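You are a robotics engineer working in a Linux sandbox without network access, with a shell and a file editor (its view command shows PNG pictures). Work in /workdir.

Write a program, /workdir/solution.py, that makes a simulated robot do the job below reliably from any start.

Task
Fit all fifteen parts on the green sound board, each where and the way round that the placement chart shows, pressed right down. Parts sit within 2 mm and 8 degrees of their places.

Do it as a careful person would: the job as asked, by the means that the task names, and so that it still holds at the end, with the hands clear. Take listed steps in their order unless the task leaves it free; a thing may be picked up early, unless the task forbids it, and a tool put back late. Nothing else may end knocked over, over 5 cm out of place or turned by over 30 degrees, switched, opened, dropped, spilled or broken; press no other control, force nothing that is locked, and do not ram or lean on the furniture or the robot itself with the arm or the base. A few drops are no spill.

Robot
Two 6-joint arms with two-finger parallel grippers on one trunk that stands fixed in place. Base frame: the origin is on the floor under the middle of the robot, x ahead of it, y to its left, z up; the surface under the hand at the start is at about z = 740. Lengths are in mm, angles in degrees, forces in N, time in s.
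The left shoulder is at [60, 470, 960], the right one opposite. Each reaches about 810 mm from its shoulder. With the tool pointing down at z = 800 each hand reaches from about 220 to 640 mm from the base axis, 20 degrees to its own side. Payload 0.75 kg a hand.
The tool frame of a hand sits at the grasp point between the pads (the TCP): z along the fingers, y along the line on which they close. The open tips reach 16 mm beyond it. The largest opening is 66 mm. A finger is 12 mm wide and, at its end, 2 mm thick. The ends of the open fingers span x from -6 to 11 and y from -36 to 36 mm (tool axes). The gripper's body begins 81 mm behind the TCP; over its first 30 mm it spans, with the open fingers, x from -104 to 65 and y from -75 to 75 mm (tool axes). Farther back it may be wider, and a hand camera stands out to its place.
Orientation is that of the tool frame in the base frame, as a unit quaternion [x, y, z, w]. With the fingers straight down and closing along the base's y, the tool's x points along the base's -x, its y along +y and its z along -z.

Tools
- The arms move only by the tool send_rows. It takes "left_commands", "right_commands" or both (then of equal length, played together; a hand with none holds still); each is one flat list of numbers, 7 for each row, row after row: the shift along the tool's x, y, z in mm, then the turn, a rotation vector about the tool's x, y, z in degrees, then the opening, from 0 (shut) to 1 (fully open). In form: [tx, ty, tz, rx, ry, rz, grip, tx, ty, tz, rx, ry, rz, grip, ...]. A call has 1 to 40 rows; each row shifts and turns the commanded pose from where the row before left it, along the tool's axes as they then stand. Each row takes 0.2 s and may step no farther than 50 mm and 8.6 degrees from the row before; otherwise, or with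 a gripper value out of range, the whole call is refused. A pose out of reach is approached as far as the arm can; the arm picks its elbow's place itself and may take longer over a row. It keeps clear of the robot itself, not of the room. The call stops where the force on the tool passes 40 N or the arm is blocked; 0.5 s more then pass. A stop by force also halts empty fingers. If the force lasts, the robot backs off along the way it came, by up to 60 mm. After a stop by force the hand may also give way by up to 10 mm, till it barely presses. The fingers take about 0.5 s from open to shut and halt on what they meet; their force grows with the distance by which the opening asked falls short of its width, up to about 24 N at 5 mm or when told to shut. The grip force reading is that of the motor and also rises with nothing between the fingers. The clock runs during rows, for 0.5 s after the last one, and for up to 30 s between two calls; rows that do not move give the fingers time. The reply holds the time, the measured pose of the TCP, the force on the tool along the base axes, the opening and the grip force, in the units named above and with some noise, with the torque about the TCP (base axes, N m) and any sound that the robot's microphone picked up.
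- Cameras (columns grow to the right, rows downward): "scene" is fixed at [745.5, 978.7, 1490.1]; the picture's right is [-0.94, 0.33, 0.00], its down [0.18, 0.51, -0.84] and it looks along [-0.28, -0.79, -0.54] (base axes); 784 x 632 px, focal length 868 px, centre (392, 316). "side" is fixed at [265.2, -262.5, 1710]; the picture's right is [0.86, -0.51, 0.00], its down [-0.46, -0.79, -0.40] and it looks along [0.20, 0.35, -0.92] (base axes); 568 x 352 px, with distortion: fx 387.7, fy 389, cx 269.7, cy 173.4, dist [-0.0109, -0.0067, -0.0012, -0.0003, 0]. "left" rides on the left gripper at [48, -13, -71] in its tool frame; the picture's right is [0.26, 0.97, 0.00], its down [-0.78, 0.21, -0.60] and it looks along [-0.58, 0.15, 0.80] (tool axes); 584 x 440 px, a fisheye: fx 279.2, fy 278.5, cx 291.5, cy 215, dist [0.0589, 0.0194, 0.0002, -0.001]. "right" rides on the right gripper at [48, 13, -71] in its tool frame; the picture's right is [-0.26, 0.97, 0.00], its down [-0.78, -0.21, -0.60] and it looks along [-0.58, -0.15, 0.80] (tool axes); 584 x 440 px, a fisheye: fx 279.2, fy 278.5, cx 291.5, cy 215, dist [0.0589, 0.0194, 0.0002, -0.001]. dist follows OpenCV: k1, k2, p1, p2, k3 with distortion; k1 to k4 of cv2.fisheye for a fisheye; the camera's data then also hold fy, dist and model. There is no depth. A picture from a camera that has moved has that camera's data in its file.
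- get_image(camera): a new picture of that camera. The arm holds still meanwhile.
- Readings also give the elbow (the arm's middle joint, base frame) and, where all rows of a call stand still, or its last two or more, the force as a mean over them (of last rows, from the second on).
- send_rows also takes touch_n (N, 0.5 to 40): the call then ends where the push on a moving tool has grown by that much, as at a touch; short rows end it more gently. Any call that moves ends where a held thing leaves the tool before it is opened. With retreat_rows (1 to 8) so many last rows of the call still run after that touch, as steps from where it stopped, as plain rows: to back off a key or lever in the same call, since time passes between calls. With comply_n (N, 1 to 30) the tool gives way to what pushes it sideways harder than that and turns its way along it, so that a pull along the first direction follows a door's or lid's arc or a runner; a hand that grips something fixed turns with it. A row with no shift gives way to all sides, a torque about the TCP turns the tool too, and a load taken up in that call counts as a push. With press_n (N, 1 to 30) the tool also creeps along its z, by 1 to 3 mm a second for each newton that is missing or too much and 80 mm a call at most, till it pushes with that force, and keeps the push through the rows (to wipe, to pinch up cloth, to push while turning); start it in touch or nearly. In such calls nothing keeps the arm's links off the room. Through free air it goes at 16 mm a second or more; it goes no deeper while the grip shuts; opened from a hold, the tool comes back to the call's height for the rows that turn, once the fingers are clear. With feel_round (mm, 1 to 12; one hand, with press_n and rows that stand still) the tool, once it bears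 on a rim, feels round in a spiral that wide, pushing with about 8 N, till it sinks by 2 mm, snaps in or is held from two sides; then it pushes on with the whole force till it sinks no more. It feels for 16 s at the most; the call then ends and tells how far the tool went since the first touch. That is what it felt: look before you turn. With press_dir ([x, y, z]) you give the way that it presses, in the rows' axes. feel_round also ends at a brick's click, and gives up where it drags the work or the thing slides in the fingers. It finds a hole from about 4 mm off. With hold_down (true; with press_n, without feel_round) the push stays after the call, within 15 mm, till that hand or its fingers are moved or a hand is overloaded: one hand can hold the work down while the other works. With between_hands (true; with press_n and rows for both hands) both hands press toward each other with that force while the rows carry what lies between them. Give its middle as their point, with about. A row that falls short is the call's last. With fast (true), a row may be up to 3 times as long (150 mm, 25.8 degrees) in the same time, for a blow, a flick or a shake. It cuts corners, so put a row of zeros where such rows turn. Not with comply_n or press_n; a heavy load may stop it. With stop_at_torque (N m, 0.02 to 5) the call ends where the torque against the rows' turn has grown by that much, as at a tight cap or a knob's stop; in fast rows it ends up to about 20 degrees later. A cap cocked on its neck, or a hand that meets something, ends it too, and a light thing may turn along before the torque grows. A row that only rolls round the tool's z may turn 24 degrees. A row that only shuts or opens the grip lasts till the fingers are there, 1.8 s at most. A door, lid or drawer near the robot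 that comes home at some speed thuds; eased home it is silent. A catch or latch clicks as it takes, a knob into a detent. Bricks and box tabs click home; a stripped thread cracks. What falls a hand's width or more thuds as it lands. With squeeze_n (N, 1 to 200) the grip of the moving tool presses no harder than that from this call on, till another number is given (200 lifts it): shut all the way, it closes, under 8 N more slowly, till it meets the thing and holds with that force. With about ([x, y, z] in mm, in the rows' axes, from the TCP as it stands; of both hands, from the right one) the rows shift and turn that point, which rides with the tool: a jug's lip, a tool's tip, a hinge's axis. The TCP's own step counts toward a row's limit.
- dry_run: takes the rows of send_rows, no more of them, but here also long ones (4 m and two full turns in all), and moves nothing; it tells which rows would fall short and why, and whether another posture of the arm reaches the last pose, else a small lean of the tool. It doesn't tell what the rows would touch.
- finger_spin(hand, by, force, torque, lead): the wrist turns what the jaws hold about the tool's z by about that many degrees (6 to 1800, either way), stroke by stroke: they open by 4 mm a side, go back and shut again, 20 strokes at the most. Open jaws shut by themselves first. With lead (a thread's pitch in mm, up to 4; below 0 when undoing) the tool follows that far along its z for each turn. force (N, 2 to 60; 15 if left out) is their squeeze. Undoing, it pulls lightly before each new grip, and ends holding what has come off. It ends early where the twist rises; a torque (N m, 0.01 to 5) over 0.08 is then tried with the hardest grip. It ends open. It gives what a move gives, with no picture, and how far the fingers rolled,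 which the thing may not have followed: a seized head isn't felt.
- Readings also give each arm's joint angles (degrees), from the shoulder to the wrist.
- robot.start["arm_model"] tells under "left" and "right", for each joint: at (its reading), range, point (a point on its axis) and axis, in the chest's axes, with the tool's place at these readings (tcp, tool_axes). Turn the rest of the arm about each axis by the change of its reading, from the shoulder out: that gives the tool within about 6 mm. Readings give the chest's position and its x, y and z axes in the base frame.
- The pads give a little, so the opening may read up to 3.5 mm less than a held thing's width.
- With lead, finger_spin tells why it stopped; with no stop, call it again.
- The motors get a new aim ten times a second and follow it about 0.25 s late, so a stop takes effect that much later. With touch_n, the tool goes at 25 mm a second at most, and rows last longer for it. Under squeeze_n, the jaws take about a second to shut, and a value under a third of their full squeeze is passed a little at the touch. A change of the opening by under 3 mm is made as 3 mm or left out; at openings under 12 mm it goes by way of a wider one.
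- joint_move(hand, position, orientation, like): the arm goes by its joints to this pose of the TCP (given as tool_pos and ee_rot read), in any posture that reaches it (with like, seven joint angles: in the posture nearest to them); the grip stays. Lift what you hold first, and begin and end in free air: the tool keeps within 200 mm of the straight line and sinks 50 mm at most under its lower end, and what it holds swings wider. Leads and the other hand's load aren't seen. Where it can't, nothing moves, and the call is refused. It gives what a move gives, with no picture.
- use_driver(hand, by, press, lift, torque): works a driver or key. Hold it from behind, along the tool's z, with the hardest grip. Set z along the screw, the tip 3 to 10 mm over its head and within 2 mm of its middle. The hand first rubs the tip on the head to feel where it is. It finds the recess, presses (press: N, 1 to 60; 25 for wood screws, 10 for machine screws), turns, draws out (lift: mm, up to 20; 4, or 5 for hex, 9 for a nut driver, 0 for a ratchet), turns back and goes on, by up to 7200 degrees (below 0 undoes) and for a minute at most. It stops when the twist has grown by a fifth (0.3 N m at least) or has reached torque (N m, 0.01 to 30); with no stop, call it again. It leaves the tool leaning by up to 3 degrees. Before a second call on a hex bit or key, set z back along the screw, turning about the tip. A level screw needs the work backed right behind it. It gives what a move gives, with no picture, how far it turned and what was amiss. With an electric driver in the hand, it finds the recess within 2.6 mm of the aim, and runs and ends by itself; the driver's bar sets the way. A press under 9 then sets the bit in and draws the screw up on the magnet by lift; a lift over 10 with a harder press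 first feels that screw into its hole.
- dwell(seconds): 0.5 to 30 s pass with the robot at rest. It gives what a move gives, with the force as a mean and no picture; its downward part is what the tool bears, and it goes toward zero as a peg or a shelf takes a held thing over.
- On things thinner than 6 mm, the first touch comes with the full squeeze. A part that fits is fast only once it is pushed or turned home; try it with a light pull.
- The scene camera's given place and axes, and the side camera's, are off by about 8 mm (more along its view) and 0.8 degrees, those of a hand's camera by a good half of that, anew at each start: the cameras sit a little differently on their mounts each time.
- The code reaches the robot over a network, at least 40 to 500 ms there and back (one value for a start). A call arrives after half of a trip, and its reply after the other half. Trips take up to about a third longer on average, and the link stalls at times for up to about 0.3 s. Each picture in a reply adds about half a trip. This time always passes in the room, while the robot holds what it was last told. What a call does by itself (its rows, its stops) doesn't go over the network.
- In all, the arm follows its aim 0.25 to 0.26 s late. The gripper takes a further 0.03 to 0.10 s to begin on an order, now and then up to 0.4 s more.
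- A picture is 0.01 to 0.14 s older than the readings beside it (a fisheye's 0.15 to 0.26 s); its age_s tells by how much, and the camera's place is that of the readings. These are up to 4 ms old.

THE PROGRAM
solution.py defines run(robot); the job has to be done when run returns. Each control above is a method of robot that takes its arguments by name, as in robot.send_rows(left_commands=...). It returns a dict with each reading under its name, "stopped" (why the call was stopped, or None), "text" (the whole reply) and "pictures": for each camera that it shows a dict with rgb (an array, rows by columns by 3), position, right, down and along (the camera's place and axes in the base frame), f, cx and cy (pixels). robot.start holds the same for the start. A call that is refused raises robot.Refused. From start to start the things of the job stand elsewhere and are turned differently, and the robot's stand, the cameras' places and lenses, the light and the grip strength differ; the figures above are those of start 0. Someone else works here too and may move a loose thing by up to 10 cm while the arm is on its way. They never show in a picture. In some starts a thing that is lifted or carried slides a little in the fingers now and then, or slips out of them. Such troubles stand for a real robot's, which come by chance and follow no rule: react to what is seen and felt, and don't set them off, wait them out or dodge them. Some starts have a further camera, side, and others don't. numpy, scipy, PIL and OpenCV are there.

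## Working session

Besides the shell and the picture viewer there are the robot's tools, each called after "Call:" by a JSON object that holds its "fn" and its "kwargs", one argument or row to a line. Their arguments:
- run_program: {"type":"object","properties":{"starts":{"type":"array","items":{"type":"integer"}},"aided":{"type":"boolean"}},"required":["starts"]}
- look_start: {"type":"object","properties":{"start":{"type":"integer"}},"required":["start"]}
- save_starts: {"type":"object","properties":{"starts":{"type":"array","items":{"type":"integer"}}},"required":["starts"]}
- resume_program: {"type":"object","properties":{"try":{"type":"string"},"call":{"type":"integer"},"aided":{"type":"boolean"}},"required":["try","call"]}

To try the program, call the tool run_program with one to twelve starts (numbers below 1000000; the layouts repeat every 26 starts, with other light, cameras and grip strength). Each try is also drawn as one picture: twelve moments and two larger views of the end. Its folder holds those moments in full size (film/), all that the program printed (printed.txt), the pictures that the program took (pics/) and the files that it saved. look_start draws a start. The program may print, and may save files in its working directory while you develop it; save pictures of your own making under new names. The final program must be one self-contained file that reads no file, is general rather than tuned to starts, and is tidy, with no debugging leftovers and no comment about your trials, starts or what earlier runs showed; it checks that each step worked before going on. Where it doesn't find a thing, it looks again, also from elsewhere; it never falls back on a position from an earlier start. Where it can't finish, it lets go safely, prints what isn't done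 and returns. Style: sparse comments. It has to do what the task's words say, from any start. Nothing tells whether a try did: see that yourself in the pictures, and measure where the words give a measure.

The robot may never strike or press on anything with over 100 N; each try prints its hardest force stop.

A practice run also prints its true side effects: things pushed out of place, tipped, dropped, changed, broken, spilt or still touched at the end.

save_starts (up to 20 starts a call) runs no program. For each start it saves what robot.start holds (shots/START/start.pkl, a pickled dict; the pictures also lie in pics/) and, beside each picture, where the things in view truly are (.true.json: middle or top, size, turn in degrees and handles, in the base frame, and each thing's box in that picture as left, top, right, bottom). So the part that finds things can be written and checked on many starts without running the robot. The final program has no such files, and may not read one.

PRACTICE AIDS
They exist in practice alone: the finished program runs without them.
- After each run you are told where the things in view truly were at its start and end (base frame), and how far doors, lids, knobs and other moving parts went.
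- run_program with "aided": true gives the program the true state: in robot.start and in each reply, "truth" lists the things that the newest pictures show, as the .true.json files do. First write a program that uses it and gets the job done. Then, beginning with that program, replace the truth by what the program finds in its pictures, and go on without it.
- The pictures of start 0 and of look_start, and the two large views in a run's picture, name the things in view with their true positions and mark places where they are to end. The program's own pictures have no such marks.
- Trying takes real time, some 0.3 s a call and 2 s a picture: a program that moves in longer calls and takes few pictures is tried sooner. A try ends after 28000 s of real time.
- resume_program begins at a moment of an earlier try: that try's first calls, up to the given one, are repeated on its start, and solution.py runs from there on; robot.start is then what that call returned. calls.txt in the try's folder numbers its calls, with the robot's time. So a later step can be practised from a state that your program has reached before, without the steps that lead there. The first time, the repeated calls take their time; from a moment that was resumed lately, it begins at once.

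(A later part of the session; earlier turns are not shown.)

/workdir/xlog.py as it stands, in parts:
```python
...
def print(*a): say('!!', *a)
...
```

Call:
{"fn": "run_program", "kwargs": {
  "starts": [2,22,6,1],
  "aided": true
}}

```text
start 2: the program ran to its end; ended at 1286 s after 457 calls; force stops 0; side effects: none; picture: runs/026_start2/film.png
truly, at the start (base frame, mm): buzzer middle [429.0, -76.0, 748.0], turned 91.0 degrees; power jack middle [321.0, -40.0, 745.0], turned -138.0 degrees; relay middle [383.0, 216.0, 748.0], turned -83.0 degrees; terminal block middle [617.0, 286.0, 746.0], turned -168.0 degrees; terminal block middle [567.0, 314.0, 746.0], turned 68.0 degrees; film capacitor middle [340.0, -1.0, 744.0], turned 81.0 degrees; choke coil middle [621.0, -319.0, 747.0], turned 157.0 degrees; volume control middle [519.0, 256.0, 747.0], turned 25.0 degrees; audio transformer middle [499.0, -336.0, 749.0], turned 144.0 degrees; small capacitor middle [580.0, 108.0, 746.0], turned -179.0 degrees; small capacitor middle [639.0, 66.0, 746.0], turned 62.0 degrees; voice module middle [639.0, -218.0, 762.0], turned -90.0 degrees; large capacitor middle [436.0, 306.0, 749.0], turned -62.0 degrees; large capacitor middle [302.0, -204.0, 749.0], turned -30.0 degrees; amplifier module middle [424.0, -154.0, 747.0], turned 31.0 degrees; pink parts tray middle [522.0, 170.0, 746.0], turned -90.0 degrees
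truly, at the end (base frame, mm): buzzer middle [518.0, -55.0, 756.0], turned -90.0 degrees; power jack middle [321.0, -40.0, 745.0], turned -138.0 degrees; relay middle [383.0, 216.0, 748.0], turned -83.0 degrees; terminal block middle [617.0, 286.0, 746.0], turned -168.0 degrees; terminal block middle [567.0, 314.0, 746.0], turned 68.0 degrees; film capacitor middle [340.0, -1.0, 744.0], turned 81.0 degrees; choke coil middle [621.0, -319.0, 747.0], turned 157.0 degrees; volume control middle [519.0, 256.0, 747.0], turned 25.0 degrees; audio transformer middle [379.0, -82.0, 749.0], turned 0.0 degrees; small capacitor middle [580.0, 108.0, 746.0], turned -179.0 degrees; small capacitor middle [639.0, 66.0, 746.0], turned 62.0 degrees; voice module middle [639.0, -218.0, 762.0], turned -90.0 degrees; large capacitor middle [436.0, 306.0, 749.0], turned -62.0 degrees; large capacitor middle [302.0, -204.0, 749.0], turned -30.0 degrees; amplifier module middle [424.0, -154.0, 747.0], turned 31.0 degrees; white parts tray middle [573.0, -193.0, 746.0], turned -90.0 degrees
seated 1 steps 7 setbacks 1 30 min

start 22: the program ran to its end; ended at 1321 s after 407 calls; force stops 0; side effects: none; picture: runs/026_start22/film.png
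truly, at the start (base frame, mm): buzzer middle [585.0, -89.0, 749.0], turned 162.0 degrees; power jack middle [666.0, -527.0, 745.0], turned 144.0 degrees; relay middle [320.0, -315.0, 748.0], turned 46.0 degrees; terminal block middle [481.0, 102.0, 746.0], turned 157.0 degrees; terminal block middle [381.0, -224.0, 746.0], turned 175.0 degrees; film capacitor middle [539.0, -514.0, 744.0], turned 80.0 degrees; choke coil middle [613.0, -209.0, 747.0], turned -170.0 degrees; volume control middle [362.0, 30.0, 747.0], turned 105.0 degrees; audio transformer middle [616.0, -541.0, 749.0], turned 139.0 degrees; small capacitor middle [571.0, 98.0, 746.0], turned -162.0 degrees; small capacitor middle [296.0, -391.0, 746.0], turned -179.0 degrees; voice module middle [588.0, -435.0, 762.0], turned -90.0 degrees; large capacitor middle [476.0, -336.0, 749.0], turned -174.0 degrees; large capacitor middle [402.0, -172.0, 749.0], turned 158.0 degrees; amplifier module middle [347.0, -523.0, 747.0], turned 83.0 degrees; minus key middle [456.0, 200.0, 755.0], turned -109.0 degrees
truly, at the end (base frame, mm): buzzer middle [585.0, -89.0, 749.0], turned 162.0 degrees; power jack middle [666.0, -527.0, 745.0], turned 144.0 degrees; relay middle [320.0, -315.0, 748.0], turned 46.0 degrees; terminal block middle [481.0, 102.0, 746.0], turned 157.0 degrees; terminal block middle [381.0, -224.0, 746.0], turned 175.0 degrees; film capacitor middle [539.0, -514.0, 744.0], turned 80.0 degrees; choke coil middle [518.0, -187.0, 759.0], turned -90.0 degrees; volume control middle [362.0, 30.0, 747.0], turned 105.0 degrees; audio transformer middle [562.0, -252.0, 760.0], turned 90.0 degrees; small capacitor middle [571.0, 98.0, 746.0], turned -162.0 degrees; small capacitor middle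 [296.0, -391.0, 746.0], turned -179.0 degrees; voice module middle [588.0, -435.0, 762.0], turned -90.0 degrees; large capacitor middle [357.0, -52.0, 749.0], turned 0.0 degrees; large capacitor middle [409.0, -98.0, 749.0], turned -130.0 degrees; amplifier module middle [347.0, -523.0, 747.0], turned 83.0 degrees; pink parts tray middle [522.0, -30.0, 746.0], turned -90.0 degrees
seated 2 steps 7 setbacks 0 29 min

start 6: the program ran to its end; ended at 1256 s after 406 calls; force stops 0; side effects: none; picture: runs/026_start6/film.png
truly, at the start (base frame, mm): buzzer middle [343.0, 9.0, 749.0], turned -16.0 degrees; power jack middle [335.0, -205.0, 745.0], turned 176.0 degrees; relay middle [384.0, -32.0, 748.0], turned 169.0 degrees; terminal block middle [627.0, -110.0, 746.0], turned 140.0 degrees; terminal block middle [329.0, -29.0, 746.0], turned 5.0 degrees; film capacitor middle [457.0, -421.0, 744.0], turned 144.0 degrees; choke coil middle [599.0, -417.0, 747.0], turned 23.0 degrees; volume control middle [617.0, -212.0, 747.0], turned -169.0 degrees; audio transformer middle [393.0, -251.0, 749.0], turned -103.0 degrees; small capacitor middle [435.0, -111.0, 746.0], turned -72.0 degrees; small capacitor middle [314.0, -164.0, 746.0], turned -3.0 degrees; voice module middle [588.0, -335.0, 762.0], turned -90.0 degrees; large capacitor middle [551.0, 181.0, 749.0], turned -123.0 degrees; large capacitor middle [551.0, -415.0, 749.0], turned -94.0 degrees; amplifier module middle [392.0, -155.0, 747.0], turned 24.0 degrees; white parts tray middle [522.0, -310.0, 746.0], turned -90.0 degrees
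truly, at the end (base frame, mm): buzzer middle [343.0, 9.0, 749.0], turned -16.0 degrees; power jack middle [335.0, -205.0, 745.0], turned 176.0 degrees; relay middle [384.0, -32.0, 748.0], turned 169.0 degrees; terminal block middle [627.0, -110.0, 746.0], turned 140.0 degrees; terminal block middle [306.0, -74.0, 751.0], turned 151.0 degrees; film capacitor middle [457.0, -421.0, 744.0], turned 144.0 degrees; choke coil middle [599.0, -417.0, 747.0], turned 23.0 degrees; volume control middle [617.0, -212.0, 747.0], turned -169.0 degrees; audio transformer middle [562.0, -153.0, 760.0], turned 90.0 degrees; small capacitor middle [435.0, -111.0, 746.0], turned -72.0 degrees; small capacitor middle [314.0, -164.0, 746.0], turned -3.0 degrees; voice module middle [588.0, -335.0, 762.0], turned -90.0 degrees; large capacitor middle [551.0, 181.0, 749.0], turned -123.0 degrees; large capacitor middle [551.0, -415.0, 749.0], turned -94.0 degrees; amplifier module middle [365.0, -105.0, 747.0], turned 26.0 degrees; pink parts tray middle [522.0, 70.0, 746.0], turned -90.0 degrees
seated 1 steps 7 setbacks 1 29 min

start 1: the program ran to its end; ended at 1177 s after 397 calls; force stops 0; side effects: none; picture: runs/026_start1/film.png
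truly, at the start (base frame, mm): buzzer middle [405.0, 100.0, 749.0], turned -157.0 degrees; power jack middle [371.0, -358.0, 745.0], turned 89.0 degrees; relay middle [351.0, 124.0, 748.0], turned 19.0 degrees; terminal block middle [636.0, -168.0, 746.0], turned -58.0 degrees; terminal block middle [497.0, 183.0, 746.0], turned 41.0 degrees; film capacitor middle [398.0, -294.0, 744.0], turned 22.0 degrees; choke coil middle [322.0, -244.0, 747.0], turned 76.0 degrees; volume control middle [615.0, -26.0, 747.0], turned 21.0 degrees; audio transformer middle [346.0, -175.0, 749.0], turned 59.0 degrees; small capacitor middle [431.0, -131.0, 746.0], turned -122.0 degrees; small capacitor middle [351.0, -300.0, 746.0], turned 139.0 degrees; voice module middle [588.0, -335.0, 762.0], turned -90.0 degrees; large capacitor middle [400.0, -39.0, 749.0], turned 176.0 degrees; large capacitor middle [419.0, -213.0, 749.0], turned 101.0 degrees; amplifier module middle [336.0, -107.0, 747.0], turned 11.0 degrees; white parts tray middle [522.0, -310.0, 746.0], turned -90.0 degrees
truly, at the end (base frame, mm): buzzer middle [405.0, 100.0, 749.0], turned -157.0 degrees; power jack middle [371.0, -358.0, 745.0], turned 89.0 degrees; relay middle [351.0, 124.0, 748.0], turned 19.0 degrees; terminal block middle [636.0, -168.0, 746.0], turned -58.0 degrees; terminal block middle [497.0, 183.0, 746.0], turned 41.0 degrees; film capacitor middle [398.0, -294.0, 744.0], turned 22.0 degrees; choke coil middle [322.0, -244.0, 747.0], turned 76.0 degrees; volume control middle [480.0, -188.0, 761.0], turned 90.0 degrees; audio transformer middle [346.0, -174.0, 749.0], turned 58.0 degrees; small capacitor middle [431.0, -131.0, 746.0], turned -122.0 degrees; small capacitor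 middle [351.0, -300.0, 746.0], turned 139.0 degrees; voice module middle [588.0, -335.0, 762.0], turned -90.0 degrees; large capacitor middle [400.0, -39.0, 749.0], turned 176.0 degrees; large capacitor middle [388.0, -267.0, 749.0], turned -42.0 degrees; amplifier module middle [336.0, -107.0, 747.0], turned 11.0 degrees; white parts tray middle [522.0, -310.0, 746.0], turned -90.0 degrees
seated 1 steps 7 setbacks 2 27 min
```

```bash
cd /workdir; for s in 2 22; do echo == $s; grep -v -e ' lower' -e 'atlas' runs/026_start$s/log.txt | cut -c1-170; done
```

```text
== 2
[20 2m] cal left 8 8 [524.8 -11.1] [0.24, 0.33, 0.23, 0.03, 0.09, 0.14]
[39 3m] cal right 8 8 [524.8 -11.1] [0.76, 0.8, 0.51, 0.17, 0.16, 0.21]
[151 15m] survey {} 3 [[-255.0, 317.0], [-273.0, 333.0]]
[151 17m] BZ1 FIT right cost 0.3 lean 52 open 24 at [-94. -56.  -6.] tilt 90 roll 32 yaw -180
[153 17m]  confirm True [-2.   0.7  0.  -0.   0.   1. ] 1.3
[161 17m]  picked width 15.8 17.0 off [ 0.6  0.3  0.4 -0.7  0.5  0.1]
[167 18m]  show [-2.4 -0.6  2.5 -1.5  1.1  2.9]
[171 18m]  own [1.2 0.2 0.7]
[182 18m]  push SNAP 0.8 1.2 2.3 2.3 3.3 5.4 8.5 xy [-1.1, -0.9]
[184 18m] T1 FIT right cost 1.4 lean 38 open 29 at [ -22. -315.   -6.] tilt 90 roll 0 yaw 54
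[186 18m]  confirm True [ 1.9 -0.5  0.   0.  -0.  -0.6] 4.6
[191 18m] !! the fingers did not get down round the transformer
[209 19m] survey {} 3 [[233.0, 379.0], [253.0, 383.0]]
[209 19m] T1 via right cost 2.1 lean 18 open 29 at [ -20. -315.   -6.] tilt 90 roll 0 yaw 54
[212 20m]  confirm True [-1.6  0.1  0.  -0.   0.   0.7] 3.8
[222 20m]  picked width 21.0 22.0 off [-1.1 -0.2 -1.1 -0.1 -0.2 -0.1]
[224 20m]  own [1.1 0.4 0.7]
[234 20m] T1 FIT right cost 0.1 lean 45 open 29 at [-144.  -65.   -6.] tilt 90 roll -0 yaw -90
[236 20m]  confirm True [ 1.2 -1.4  0.  -0.  -0.  -0.9] 0.6
[246 21m]  picked width 21.0 22.0 off [ 0.9  0.  -0.2 -0.3  0.5  0.1]
[252 21m]  show [  -1.2    0.4    1.1 -127.7   -0.3  124.2]
[255 21m]  own [-1.  -0.3 -0.6]
[268 22m]  push no -1.2 -1.3 -1.4 -1.1 xy [0.2, -2.6]
[278 22m]  push no -0.8 -0.8 -1.1 -1.2 xy [-0.1, 1.4]
[291 23m]  push no -0.9 -0.9 -0.9 -1.0 xy [-0.3, -0.3]
[299 23m]  show [   0.9    0.2    1.2  131.9    1.2 -122.1]
[302 23m]  own [-0.  -0.6 -0.1]
[315 24m]  push no -0.6 -0.8 0.5 0.5 xy [-0.6, 0.0]
[321 24m]  push no -13.0 -6.4 -8.5 -7.4 xy [-2.5, -0.2]
[330 24m]  push no -0.4 -0.5 -0.7 -0.6 xy [-0.9, -0.8]
[338 25m]  show [   0.5    0.6    1.8  132.1    1.9 -121.8]
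[341 25m]  own [-0.1 -0.6 -0.1]
[353 25m]  push no -0.3 -0.2 1.1 1.1 1.1 xy [-0.2, -0.2]
[359 26m]  push no -14.8 -9.2 -9.3 -9.8 xy [-1.7, -1.1]
[367 26m]  push no -3.2 -0.2 -0.1 -0.1 xy [-0.2, 0.0]
[377 26m]  push no -0.2 -0.2 -0.2 -0.2 xy [0.3, 0.0]
[383 26m]  push no -6.9 -2.6 -2.6 -1.5 xy [-2.4, 0.4]
[385 26m] !! the pins of T1 did not find their holes: putting it back
[395 27m] T1 FIT right cost 0.1 lean 45 open 29 at [-143.  -66.   -6.] tilt 90 roll -0 yaw -91
[403 27m] inspect [-143.  -66.   -6.] ('transformer', 'tilt 90 roll -0 yaw -90') (26505, 11755, 'transformer', 3) [4.2, 1.7, 3.6]
[403 27m]  confirm False [0. 0. 0. 0. 0. 0.] 4.2
[403 27m] T1 FIT right cost 0.1 lean 45 open 29 at [-142.  -61.   -6.] tilt 90 roll -0 yaw -90
[405 27m]  confirm True [ 0.9  1.1  0.   0.  -0.  -0.1] 1.8
[415 28m]  picked width 21.0 22.0 off [-0.8 -0.1 -0.3  0.3 -0.2  0.1]
[421 28m]  show [   1.7    0.5   -2.6 -127.8   -1.3  125.6]
[421 28m] !! the transformer cannot be fitted as it is held: putting it back
[431 28m] T1 FIT right cost 0.1 lean 45 open 29 at [-141.  -60.   -6.] tilt 90 roll -0 yaw -90
[433 28m]  confirm True [-0.4 -0.6  0.   0.  -0.  -0.3] 1.7
[442 29m]  picked width 21.0 22.0 off [-0.7 -0.2 -0.9 -0.2 -0.1  0.2]
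[448 29m]  show [   1.     0.6   -2.4 -129.    -0.7  125. ]
[448 29m] !! the transformer cannot be fitted as it is held: putting it back
[457 30m] stopped early
[457 30m] end; seated 1
== 22
[21 2m] cal right 8 8 [ 519.6 -233. ] [0.41, 0.09, 0.28, 0.14, 0.12, 0.06]
[47 3m] cal left 7 7 [ 519.6 -233. ] [0.26, 0.16, 0.27, 0.05, 0.15, 0.06]
[89 7m] inspect [280. 239.  -8.] None None [5.4, 5.4, 4.4]
[96 8m] inspect [-118.   47.   -8.] None None [5.4, 5.4, 4.4]
[158 15m] inspect [ -26. -115.   -8.] None None [3.8, 5.1, 4.8]
[170 16m] inspect [-136.   57.   -8.] None None [4.3, 4.2, 1.8]
[176 17m] inspect [-98.  45.  -8.] None None [4.3, 4.2, 1.8]
[176 17m] survey {'large cap': 1, 'voice module': 1} 3 [[280.0, 239.0], [-118.0, 47.0], [226.0, 247.0]]
[176 18m] L1 via right cost 2.2 lean 20 open 22 at [92. 12. -7.] tilt 90 roll -98 yaw 9
[178 18m]  confirm True [ 0.5 -0.   0.   0.   0.  -0.7] 4.7
[186 18m]  picked width 13.7 14.9 off [ 0.   1.6 -0.8 -0.3  0.5  0.1]
[188 18m]  own [-0.9 -0.  -0.5]
[196 19m] L1 FIT right cost 0.2 lean 52 open 22 at [-167.  162.   -7.] tilt 90 roll -98 yaw 180
[198 19m]  confirm True [ 1.2 -0.1  0.  -0.   0.  -1.5] 3.3
[207 19m]  picked width 13.7 14.9 off [ 0.9  1.2  0.1  0.1 -0.3 -0.2]
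[213 20m]  show [-0.3 -0.1  0.4  0.3 -0.3 -2.5]
[216 20m]  own [-0.5  0.3 -0.2]
[226 20m]  push no 0.6 1.0 1.0 1.0 1.0 xy [0.9, -1.9]
[237 20m]  push SNAP 0.4 0.6 0.7 1.4 3.5 7.3 xy [-1.0, -0.8]
[239 20m] T1 via right cost 2.0 lean 19 open 29 at [  95. -322.   -2.] tilt 91 roll -179 yaw 49
[241 21m]  confirm True [ 0.1  0.3  0.  -0.   0.  -0. ] 4.7
[249 21m]  picked width 20.8 22.0 off [ 0.9 -0.3  0.1  0.3  0.9 -0.2]
[251 21m]  own [0.3 0.1 0.2]
[262 21m] T1 FIT right cost 0.0 lean 52 open 29 at [-165.  142.   -6.] tilt 90 roll 180 yaw 165
[264 21m]  confirm True [ 1.1 -0.2  0.  -0.   0.   0.2] 2.3
[273 22m]  picked width 20.8 22.0 off [ 0.4  0.2 -0.2  0.4  0.  -0.2]
[279 22m]  show [  -0.6   -0.7   -0.2  108.2   -1.7 -143. ]
[283 23m]  own [ 0.6 -8.4 -1. ]
[290 23m]  show [   6.3   -0.3   -8.8 -141.1   -3.9 -110.4]
[290 23m] !! the transformer cannot be fitted as it is held: putting it back
[298 24m] T1 FIT right cost 0.0 lean 52 open 29 at [-164.  142.   -6.] tilt 90 roll 180 yaw 165
[300 24m]  confirm True [ 0.5  0.4  0.   0.  -0.   0.4] 2.3
[308 24m]  picked width 20.8 22.0 off [-0.1  0.4 -0.1  0.2 -0.2  0.2]
[314 25m]  show [   0.4   -0.1   -1.4  107.5   -0.9 -143.9]
[318 25m]  own [ 0.1 -0.1  0.1]
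[330 25m]  push no 0.4 0.9 0.8 0.7 0.6 xy [0.5, -1.1]
[336 26m]  push no -7.4 -5.6 -5.7 -6.1 xy [-0.7, -0.5]
[350 26m]  push no 0.2 0.6 1.3 1.3 1.4 1.7 xy [1.2, -0.9]
[358 27m]  show [   1.4    0.1   -0.2 -101.5    0.1  147.2]
[361 27m]  own [-1.1  0.1 -0.6]
[376 27m]  push SNAP -0.0 0.6 1.1 1.3 1.3 2.4 4.9 6.4 xy [-0.1, -0.7]
[378 27m] C1 via right cost 3.1 lean 40 open 44 at [ -46. -116.   -5.] tilt 90 roll 90 yaw 6
[380 28m]  confirm True [ 0.8  0.4  0.  -0.  -0.  -0.2] 3.1
[389 28m]  picked width 35.8 36.8 off [-0.2  0.1  0.1 -0.2 -0.9 -0.1]
[391 28m]  own [-0.4 -0.1 -0.2]
[399 28m] C1 FIT right cost 0.0 lean 38 open 25 at [-169.  168.   -5.] tilt 90 roll 90 yaw -90
[407 29m] inspect [-169.  168.   -5.] ('large cap', 'tilt 90 roll 126 yaw -90') (34670, 5772, 'large cap', 3) [4.2, 1.9, 3.9]
[407 29m]  confirm False [0. 0. 0. 0. 0. 0.] -2.9
[407 29m] stopped early
[407 29m] end; seated 2
```

```bash
cd /workdir && for s in 6 1; do echo == $s; grep -v -e ' lower' -e ' cal ' runs/026_start$s/log.txt | cut -c1-170; done; grep -h ' lower' runs/026_start*/log.txt | sed 's/.*\[\(.*\)\]/\1/' | python -c "
import sys,numpy as np
a=np.array([l.split() for l in sys.stdin],float);print(len(a),a.mean(0),a.std(0),abs(a).max(0))"
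```

```text
== 6
[64 4m] inspect [-128.  -38.   -8.] None None []
[152 15m] inspect [-126.  -18.   -8.] None None [4.0, 3.5, 2.7]
[158 15m] inspect [-130.  -58.   -8.] None None [4.0, 3.5, 2.7]
[164 16m] inspect [-146.  -28.   -8.] None None [4.0, 3.5, 2.7]
[170 16m] inspect [-110.  -48.   -8.] None None [4.0, 3.5, 2.7]
[170 16m] survey {'amplifier': 1, 'voice module': 1} 3 [[-128.0, -38.0]]
[170 17m] T1 FIT right cost 0.0 lean 52 open 29 at [-129. -131.   -6.] tilt 90 roll -0 yaw 167
[172 18m]  confirm True [ 1.1 -0.1  0.  -0.   0.   0.9] 2.3
[181 18m]  picked width 20.7 22.0 off [-0.1  0.3 -0.3 -0.  -0.   0.1]
[187 18m]  show [   0.2    0.5   -2.3  107.6   -1.2 -143.9]
[191 19m]  own [ 0.6 -2.2 -0.1]
[198 19m]  show [  -0.2    1.7    0.4 -107.    -1.3  144.1]
[201 19m]  own [ 0.3 -8.9 -1.5]
[208 20m]  show [   0.1   -0.    -2.6  114.5    2.  -136.8]
[208 20m] !! the transformer cannot be fitted as it is held: putting it back
[218 20m] T1 FIT right cost 0.0 lean 52 open 29 at [-128. -131.   -6.] tilt 90 roll -0 yaw 167
[220 20m]  confirm True [-0.5  0.5  0.  -0.   0.   0.3] 2.2
[229 21m]  picked width 20.7 22.0 off [ 0.2 -0.1 -0.6 -0.2 -0.2 -0.3]
[235 21m]  show [  -0.5    0.4   -1.7  106.9   -0.7 -143.6]
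[239 22m]  own [  1.7 -10.4  -1. ]
[246 22m]  show [  5.4   0.   -8.5 143.8   6.8 106.2]
[246 22m] !! the transformer cannot be fitted as it is held: putting it back
[258 23m] T1 FIT right cost 0.0 lean 52 open 29 at [-128. -130.   -6.] tilt 90 roll -0 yaw 168
[260 23m]  confirm True [ 1.   0.8  0.  -0.   0.   0.1] 2.1
[270 23m]  picked width 20.7 22.0 off [-0.7 -1.5 -0.8 -0.2 -0.5 -0.5]
[276 24m]  show [  -0.3    0.4   -2.1  106.3   -0.5 -144.7]
[280 24m]  own [  1.9 -13.6  -1.5]
[287 24m]  show [  6.8  -0.7  -8.5 137.5   0.6 113.5]
[287 24m] !! the transformer cannot be fitted as it is held: putting it back
[298 25m] T1 FIT right cost 0.0 lean 52 open 29 at [-127. -130.   -6.] tilt 90 roll -0 yaw 168
[300 25m]  confirm True [-1.2 -0.4  0.   0.  -0.  -0. ] 2.3
[308 25m]  picked width 20.7 22.0 off [ 0.1 -0.2  0.1 -0.2  0.5  0.1]
[314 26m]  show [  -1.     0.7   -1.7  108.7   -0.3 -142.2]
[318 26m]  own [ 1.  -0.5  0.5]
[318 26m]  atlas [ 0.2  0.1 -0.   0.  -0.  -0. ]
[333 26m]  push SNAP -0.9 0.1 0.9 1.4 3.0 5.9 xy [0.1, -0.6]
[335 26m] J2 via right cost 6.5 lean 0 open 23 at [-193.   92.   -8.] tilt 90 roll 180 yaw -86
[337 27m]  confirm True [-0.  -0.4  0.   0.  -0.   0.8] 5.2
[345 27m]  picked width 14.8 15.9 off [-0.6 -1.4 -0.6 -0.  -0.1  0.3]
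[347 27m]  own [-0.5  0.1 -0.3]
[355 27m] J2 via left cost 4.5 lean 45 open 23 at [-215.   51.   -8.] tilt 90 roll 180 yaw -105
[358 27m]  confirm True [-0.4 -0.8  0.  -0.   0.  -0.7] 5.0
[366 27m]  picked width 14.8 15.9 off [-0.2  0.2  0.4 -0.1 -0.3  0.5]
[368 27m]  own [-0.5 -0.  -0.3]
[377 28m] J2 via left cost 2.4 lean 38 open 19 at [-216.   46.   -2.] tilt 180 roll -90 yaw 60
[380 28m]  confirm True [-0.   0.1  0.   0.   0.   0.7] 3.7
[382 28m] !! the fingers did not get down round the terminal
[406 29m] inspect [-156.   12.   -8.] ('amplifier', 'tilt 105 roll 180 yaw -65') (41683, 2778, 'amplifier', 3) [5.1, 3.4, 3.1]
[406 29m] survey {'voice module': 1} 3 []
[406 29m] stopped early
[406 29m] end; seated 1
== 1
[74 6m] inspect [-102.  -96.   -8.] None None [2.5, 2.0, 1.8]
[149 14m] inspect [ 94. 226.  -8.] None None [4.0, 4.4, 4.9]
[155 15m] inspect [268. 306.  -8.] None None [4.0, 4.4, 4.9]
[162 15m] inspect [-104.  -76.   -8.] None None [4.0, 4.4, 4.9]
[168 16m] inspect [ -90. -112.   -8.] None None [4.0, 4.4, 4.9]
[174 16m] inspect [-112. -114.   -8.] None None [4.0, 4.4, 4.9]
[174 16m] survey {'large cap': 1, 'voice module': 1} 3 [[-102.0, -96.0], [94.0, 226.0], [268.0, 306.0]]
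[174 17m] VR1 via right cost 5.5 lean 41 open 34 at [94. 94. -7.] tilt 93 roll -0 yaw -69
[176 18m]  confirm True [ 0.5  0.3  0.   0.  -0.  -0.5] 3.9
[186 18m] !! the fingers missed the volume
[209 19m] inspect [-136. -152.   -8.] ('large cap', 'tilt 90 roll -147 yaw -132') (37368, 5649, 'large cap', 3) [3.4, 3.9, 4.5]
[209 19m] survey {'voice module': 1} 3 []
[209 19m] VR1 via right cost 5.2 lean 41 open 36 at [94. 94. -7.] tilt 93 roll -0 yaw -70
[211 20m]  confirm True [-0.9  2.4  0.  -0.   0.  -0.5] 4.2
[225 20m] !! the fingers missed the volume
[250 21m] inspect [  66. -208.    4.] ('voice module', 'tilt 0 roll 18 yaw 0') (11046, 11046, 'voice module', 3) [0.9, 0.7, 2.6]
[250 21m] survey {} 3 [[-222.0, -296.0]]
[250 21m] VR1 via right cost 4.6 lean 40 open 34 at [93. 97. -7.] tilt 93 roll -0 yaw -70
[252 22m]  confirm True [-0.6  3.4  0.   0.  -0.   2. ] 4.9
[262 22m]  picked width 28.3 28.8 off [-0.1  0.4 -0.2  0.6 -0.3  0.2]
[264 22m]  own [-0.3 -0.  -0.2]
[275 22m] VR1 FIT right cost 0.2 lean 48 open 22 at [-214.  107.   -7.] tilt 93 roll -0 yaw -60
[277 23m]  confirm True [-1.5  1.3  0.  -0.  -0.   2. ] 3.4
[289 23m]  picked width 13.7 14.9 off [-0.9 -0.2  0.7  0.6 -0.2 -0.7]
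[295 23m]  show [  4.1   0.7  -6.8 120.3  -1.  130. ]
[295 23m] !! the volume cannot be fitted as it is held: putting it back
[306 24m] VR1 FIT right cost 0.2 lean 48 open 22 at [-216.  108.   -7.] tilt 93 roll -0 yaw -58
[308 24m]  confirm True [-1.1  0.2  0.  -0.   0.  -1.2] 3.5
[321 24m]  picked width 13.7 14.9 off [ 0.7  0.7  0.4 -0.1  0.2 -0.2]
[327 24m]  show [  -0.3   -0.1   -1.9 -126.    -2.6  122.3]
[330 25m]  own [-0.4 -0.  -0.2]
[330 25m]  atlas [ 0.  -0.2 -0.1  0.1  0.   0.1]
[343 25m]  push SNAP 1.0 1.2 1.4 1.7 2.4 2.9 3.5 3.4 8.3 xy [-1.6, 0.7]
[345 25m] T1 FIT right cost 0.0 lean 45 open 29 at [-176.  -55.   -6.] tilt 90 roll 0 yaw -31
[347 25m]  confirm True [-1.   0.8  0.   0.   0.   0.3] 3.0
[355 25m]  picked width 20.7 22.0 off [-0.4  0.   0.2  0.3 -0.3 -0.4]
[361 26m]  show [   1.1   -0.2   -2.6 -129.    -2.   124.9]
[361 26m] !! the transformer cannot be fitted as it is held: putting it back
[370 26m] T1 FIT right cost 0.0 lean 45 open 29 at [-177.  -54.   -6.] tilt 90 roll 0 yaw -31
[372 26m]  confirm True [ 0.3  0.5  0.  -0.  -0.  -0.4] 3.1
[381 26m]  picked width 20.7 22.0 off [-1.1  0.1  0.1  0.1 -0.4  0.2]
[387 27m]  show [   0.4   -0.2   -1.7 -129.6   -1.7  124.5]
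[387 27m] !! the transformer cannot be fitted as it is held: putting it back
[397 27m] stopped early
[397 27m] end; seated 1
63 [-0.13809524 -0.16507937  1.46190476] [0.85047672 1.32139401 8.840876  ] [ 2.9  4.8 70.3]
```

```bash
cd /workdir && ls && wc -l src/*.py
```

```text
boot.pkl
build.py
cal.pkl
calx.pkl
dev.py
fake.py
mont.py
old
pics
runs
shots
show_truth.py
solution.py
src
start0
t_at.py
t_boot.py
t_cal.py
t_cal2.py
t_col.py
t_dbg.py
t_dims.py
t_hold.py
t_id.py
t_ov.py
t_pad.py
t_plan.py
t_show.py
t_slots.py
t_surv.py
tex.npy
x1.py
x2.py
x3.py
x4.py
x5.py
xlog.py
  228 src/a_geom.py
  146 src/b_board.py
   56 src/c_calib.py
   15 src/d_colours.py
  117 src/e_shapes.py
  174 src/f_sight.py
  256 src/g_bench.py
  139 src/h_arm.py
  192 src/i_plan.py
  202 src/j_look.py
  296 src/k_job.py
 1821 total
```

```bash
cd /workdir && cat src/k_job.py
```

```text
# ---------------------------------------------------------------- the job

# Tall parts and the far row first, so that the hands reach over low ones.
ORDER = ["C1", "T1", "U1", "C2", "U2", "L1", "K1", "C3", "BZ1", "C4", "J2", "J1", "J3", "C5", "VR1"]


class Job(Bench):
    def __init__(self, robot):
        super().__init__(robot)
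        self.order, self.moves, self.unseen = list(ORDER), collections.Counter(), None

    def seat_of(self, name):
        kind, x, y = SLOTS[name]
        return Thing(kind, PARTS[kind], self.board @ frame([x, y, 0]))

    def plan(self, name, part, besides=()):
        return Route(self.arms, self.space(part, besides), part, self.seat_of(name).T).first_step()

    def regret(self, name):
        """How much harder the part is to fit once its neighbours are there."""
        neighbours = [self.seat_of(other) for other in SLOTS if other != name]
        losses = [0]
        for part in self.loose:
            now = part.kind == SLOTS[name][0] and self.plan(name, part)
            if now:
                later = self.plan(name, part, neighbours)
                losses.append(min(later.cost - now.cost, 6) if later else 6)
        return max(losses)

    def choose(self):
        for name in self.order:
            if name not in self.seated and self.moves[name] < 9:
                steps = [(self.plan(name, part), part) for part in self.loose if part.kind == SLOTS[name][0]]
                steps = [(step, part) for step, part in steps if step]
                if steps:
                    return name, *min(steps, key=lambda s: s[0].cost)
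        return None

    def shot(self, arm, view, slack):
        """The view and the things round it in the frame of the arm's tool."""
        back = inverse(arm.pose)
        view = view.at(back @ view.T)
        view.slack = slack
        return view, [Thing("hand", gripper(arm.width + 1), np.eye(4))] + [t.at(back @ t.T) for t in self.things()]

    def confirm(self, part, step):
        """Look at the part from over its grasp; whether it lies as thought."""
        arm = step.arm
        view = self.look_from(arm, arm.cal.joints(shifted(part.T @ step.grasp, HOVER * Z)))
        view.slack = .1
        patch = facing(view, part, self.things(part), 7)
        found = slide(part, [patch])
        limit, least = (2.2, .5) if part is self.unseen else (5, -1)
        if norm(found.centre - part.centre) < limit and match(patch, found) > least:
            part.T = found.T
            return True
        self.loose.remove(part)
        self.unknown.append(Thing("unknown", LUMP, frame(part.centre)))
        found = self.inspect(part.centre, [part.kind])
        self.unknown.pop()
        if not found:
            raise Setback(f"the {part.kind} is no longer where it was")
        return False

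    def pick(self, part, step):
        """Take the part and lift it; gives the pose of the tool at the grip."""
        arm, goal = step.arm, part.T @ step.grasp
        arm.opening = step.opening
        arm.straight(shifted(goal, 12 * Z))
        if arm.lower(TIP, apply(goal, TIP)) > 2.5:
            raise Setback(f"the fingers did not get down round the {part.kind}")
        arm.grip(0)
        origin = arm.pose
        held = squeezed(part.at(inverse(origin) @ part.T))
        if not -5 < arm.width - np.ptp(held.hull[:, 1]) < 6 or arm.width < 3:
            arm.grip(step.opening)
            raise Setback(f"the fingers missed the {part.kind}")
        self.loose.remove(part)
        arm.held = held
        arm.straight(shifted(origin, HOVER * Z))
        return origin

    def let_go(self, arm, opening):
        arm.held = None
        arm.grip(opening)
        arm.straight(shifted(arm.pose, HOVER * Z))

    def steady(self, arm, view):
        """Whether the hand's own picture shows the part about where it is thought to be in the fingers."""
        if arm.width < 3:
            raise Setback(f"the {arm.held.kind} slipped out")
        off = sidestep(arm.held, *self.shot(arm, view, .02))
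        arm.held = arm.held.at(shifted(arm.held.T, off))
        return norm(off) < 2.2

    def show(self, arm):
        """Measure how the part sits in the fingers with the other hand's camera."""
        other, s = self.other(arm), SIDE[arm.hand]
        q = arm.cal.joints(frame([350, -40 * s, 900], leaning(90 * s, 70, True)))
        rolls = np.array([-100, 0, 100]) + np.clip(arm.q[5], -60, 60)
        rolls = rolls[np.argsort(abs(rolls - arm.q[5]))[:2]]
        self.travel(arm, np.r_[q[:5], rolls[1]])
        other.opening = WIDEST
        self.travel(other, other.cal.joints(frame([337, 31 * s, 914], leaning(-80 * s, 60, True))), False)
        shots = [self.shot(arm, other.look(), .6)]
        arm.follow([np.r_[q[:5], rolls[0]]], rest=4)
        shots.append(self.shot(arm, other.look(), .6))
        self.travel(other, other.REST, False)
        arm.held = fit_held(arm.held, shots)

    def set_down(self, arm, goal, opening):
        """Rest the held part at this pose."""
        for last in (False, True):
            self.travel(arm, arm.cal.joints(shifted(goal @ inverse(arm.held.T), HOVER * Z)))
            if self.steady(arm, arm.look()) or last:
                break
            self.show(arm)
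        held, tool = arm.held, goal @ inverse(arm.held.T)
        tool[2, 3] += max(-self.space().room(tool[None], opening, 1)[0] - .8, 0)
        arm.straight(shifted(tool, 12 * Z))
        if arm.lower(held.centre, apply(tool, held.centre)) > 5:
            raise Setback(f"something is in the way of the {held.kind}")
        self.unseen = held.at(shifted(goal, (apply(arm.pose, held.centre) - held.at(goal).centre) * [1, 1, 0]))
        self.loose.append(self.unseen)
        self.let_go(arm, opening)

    def approach(self, arm, seat):
        """Bring the pins close over their holes; the way round that is used, the opening to let go, and a picture."""
        seats = np.array([seat.T] + [seat.T @ frame(R=rz(180))] * (seat.kind in EITHER_WAY))
        tools = seats @ inverse(arm.held.T)
        costs, openings = self.space().costs([arm], tools, np.full(len(tools), np.ptp(arm.held.hull[:, 1])), 1.2)
        k = costs[0].argmin()
        if np.isinf(costs[0, k]):
            raise Setback(f"the {seat.kind} cannot be fitted as it is held")
        self.travel(arm, arm.cal.joints(shifted(tools[k], HOVER * Z)))
        arm.straight(shifted(tools[k], (PIN + 9) * Z), rest=4)
        return seat.at(seats[k]), openings[k], arm.look()

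    def insert(self, arm, name):
        """Push the held part into its holes till it snaps in."""
        for offsets in ((0 * X, X, -X), (0 * X, Y, -Y), (0 * X, X + Y, -X - Y, X - Y, Y - X)):
            self.show(arm)
            seat, opening, view = self.approach(arm, self.seat_of(name))
            if self.steady(arm, view) or len(offsets) > 3:
                truly = self.board @ self.atlas.correct(view.at(inverse(self.board) @ view.T)).T
                holes = apply(view.T @ inverse(truly), seat.T[:3, 3])
                if any(self.try_holes(arm, holes + 1.4 * offset) for offset in offsets):
                    self.seated[name] = seat
                    self.let_go(arm, opening)
                    return arm.snapped or self.press(name)
            arm.straight(shifted(arm.pose, 30 * Z))
        raise Setback(f"the pins of {name} did not find their holes")

    def try_holes(self, arm, place):
        """Set the pins on the place and push as long as they sink; whether they went in."""
        pins, forces = apply(arm.held.T, -PIN * Z), (1.5, 3, 4.5, 6, 8, 10, 12, 14, 16, 18)
        arm.snapped = False
        arm.lower(pins, place + .5 * Z)
        pushes = arm.push(pins, place, forces)
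        for force, depth in zip(forces, pushes):
            if arm.snapped or force >= 6 and depth < min(.35 * force - 1.5, 2.5):
                break
        pushes.close()
        if arm.snapped or depth > 2.5:
            return True
        arm.glide(4 * Z)
        return False

    def press(self, name):
        """Press on the top of a part with the shut fingers."""
        seat = self.seated[name]
        top = apply(seat.T, Z * seat.shape.high[2])
        poses = np.array([frame(top + 2 * Z - R @ TIP, R) for R in STANCES])
        costs = self.space(seat).costs(self.arms, poses, np.zeros(len(poses)))[0] + 2 * poses[:, 2, 2]
        a, k = np.unravel_index(costs.argmin(), costs.shape)
        if np.isinf(costs[a, k]):
            raise Setback(f"{name} cannot be pressed down")
        arm = self.arms[a]
        arm.opening, arm.snapped = 0, False
        self.travel(arm, arm.cal.joints(shifted(poses[k], HOVER * Z)))
        arm.straight(shifted(poses[k], 14 * Z))
        arm.lower(TIP, top + 2 * Z)
        pushes = arm.push(TIP, top, (3, 7, 11, 15, 19, 23, 27))
        any(arm.snapped for _ in pushes)
        pushes.close()
        arm.straight(shifted(poses[k], HOVER * Z))

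    def standing(self, name, views):
        """How high the part stands over its place; None when it is not there."""
        seat = self.seated[name]
        views = nearest(views, seat.centre, 12)[:3]
        patches = [facing(view, seat, self.things(seat), 8) for view in views]
        part = climb(lambda x: seat.moved([0, 0, x[0], 0, 0, 0]), patches, [3], 3)
        rise = align(patches, lambda x: part.moved([0, 0, x[0], 0, 0, 0]), [2], [.4])[0]
        part = part.moved([0, 0, rise, 0, 0, 0])
        return part.T[2, 3] - BOARD_TOP if max(match(patch, part) for patch in patches) > .5 else None

    def check_board(self):
        """Press down the parts that stand proud and forget those that are gone; whether all was well."""
        views, middle, well = [], self.board[:3, 3], True
        for _ in range(4):
            views.append(self.look_at(middle, 170, lambda sights: novelty(sights, views, middle) if views
                                      else -5 * abs(sights[:, 2] + .7)))
        for name in list(self.seated):
            height = self.standing(name, views)
            if height is None:
                del self.seated[name]
            elif height > 1.3:
                self.press(name)
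            well &= height is not None and height <= 1.3
        return well

    def carry_out(self, name, step, part):
        arm = step.arm
        self.moves[name] += 1
        if not self.confirm(part, step):
            return
        origin = self.pick(part, step)
        try:
            if step.last:
                self.insert(arm, name)
            else:
                self.set_down(arm, step.goal, step.release)
        except Setback as setback:
            if not arm.held or arm.width < 3:
                raise
            print(f"{setback}: putting it back")
            self.rise(arm)
            self.travel(arm, arm.cal.joints(shifted(origin, HOVER * Z)))
            arm.straight(shifted(origin, 12 * Z))
            arm.lower(TIP, apply(origin, TIP))
            self.let_go(arm, step.opening)
            self.loose.append(part)
            self.unseen = part

    def rise(self, arm):
        lack = 35 - self.space().over(body_points(arm, arm.q), 3).min()
        if lack > 0:
            arm.straight(shifted(arm.pose, min(lack, HOVER) * Z))

    def recover(self):
        """Empty the hands and take them off the things."""
        for arm in self.arms:
            try:
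                if arm.held and arm.width >= 3:
                    height = self.space().over(body_points(arm, arm.q), 1).min()
                    arm.straight(shifted(arm.pose, -max(height - 2, 0) * Z))
                    arm.grip(arm.width + 8)
                arm.held = None
                self.rise(arm)
            except Setback as setback:
                print(setback)
                arm.held = None

    def work(self):
        self.find_board()
        self.survey()
        self.order.sort(key=lambda name: -int(self.regret(name) / .8))
        stale, idle, checks = False, 0, 0
        for _ in range(150):
            try:
                if stale:
                    self.survey()
                choice, stale = self.choose(), False
                if choice:
                    self.carry_out(*choice)
                    idle = 0
                elif len(self.seated) < len(SLOTS) and idle < 2:
                    stale, idle = True, idle + 1
                elif checks == 3 or self.check_board():
                    return
                else:
                    checks += 1
            except Setback as setback:
                print(setback)
                self.recover()
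                stale = True


def run(robot):
    job = Job(robot)
    try:
        job.work()
    except (Setback, robot.Refused) as trouble:
        print(trouble)
    job.recover()
    for arm in job.arms:
        try:
            arm.opening = WIDEST
            job.travel(arm, arm.REST, False)
        except Setback as setback:
            print(setback)
    left = [f"{name} ({kind})" for name, (kind, _, _) in SLOTS.items() if name not in job.seated]
    print("Not fitted: " + ", ".join(left) if left else "All fifteen parts are fitted.")
```

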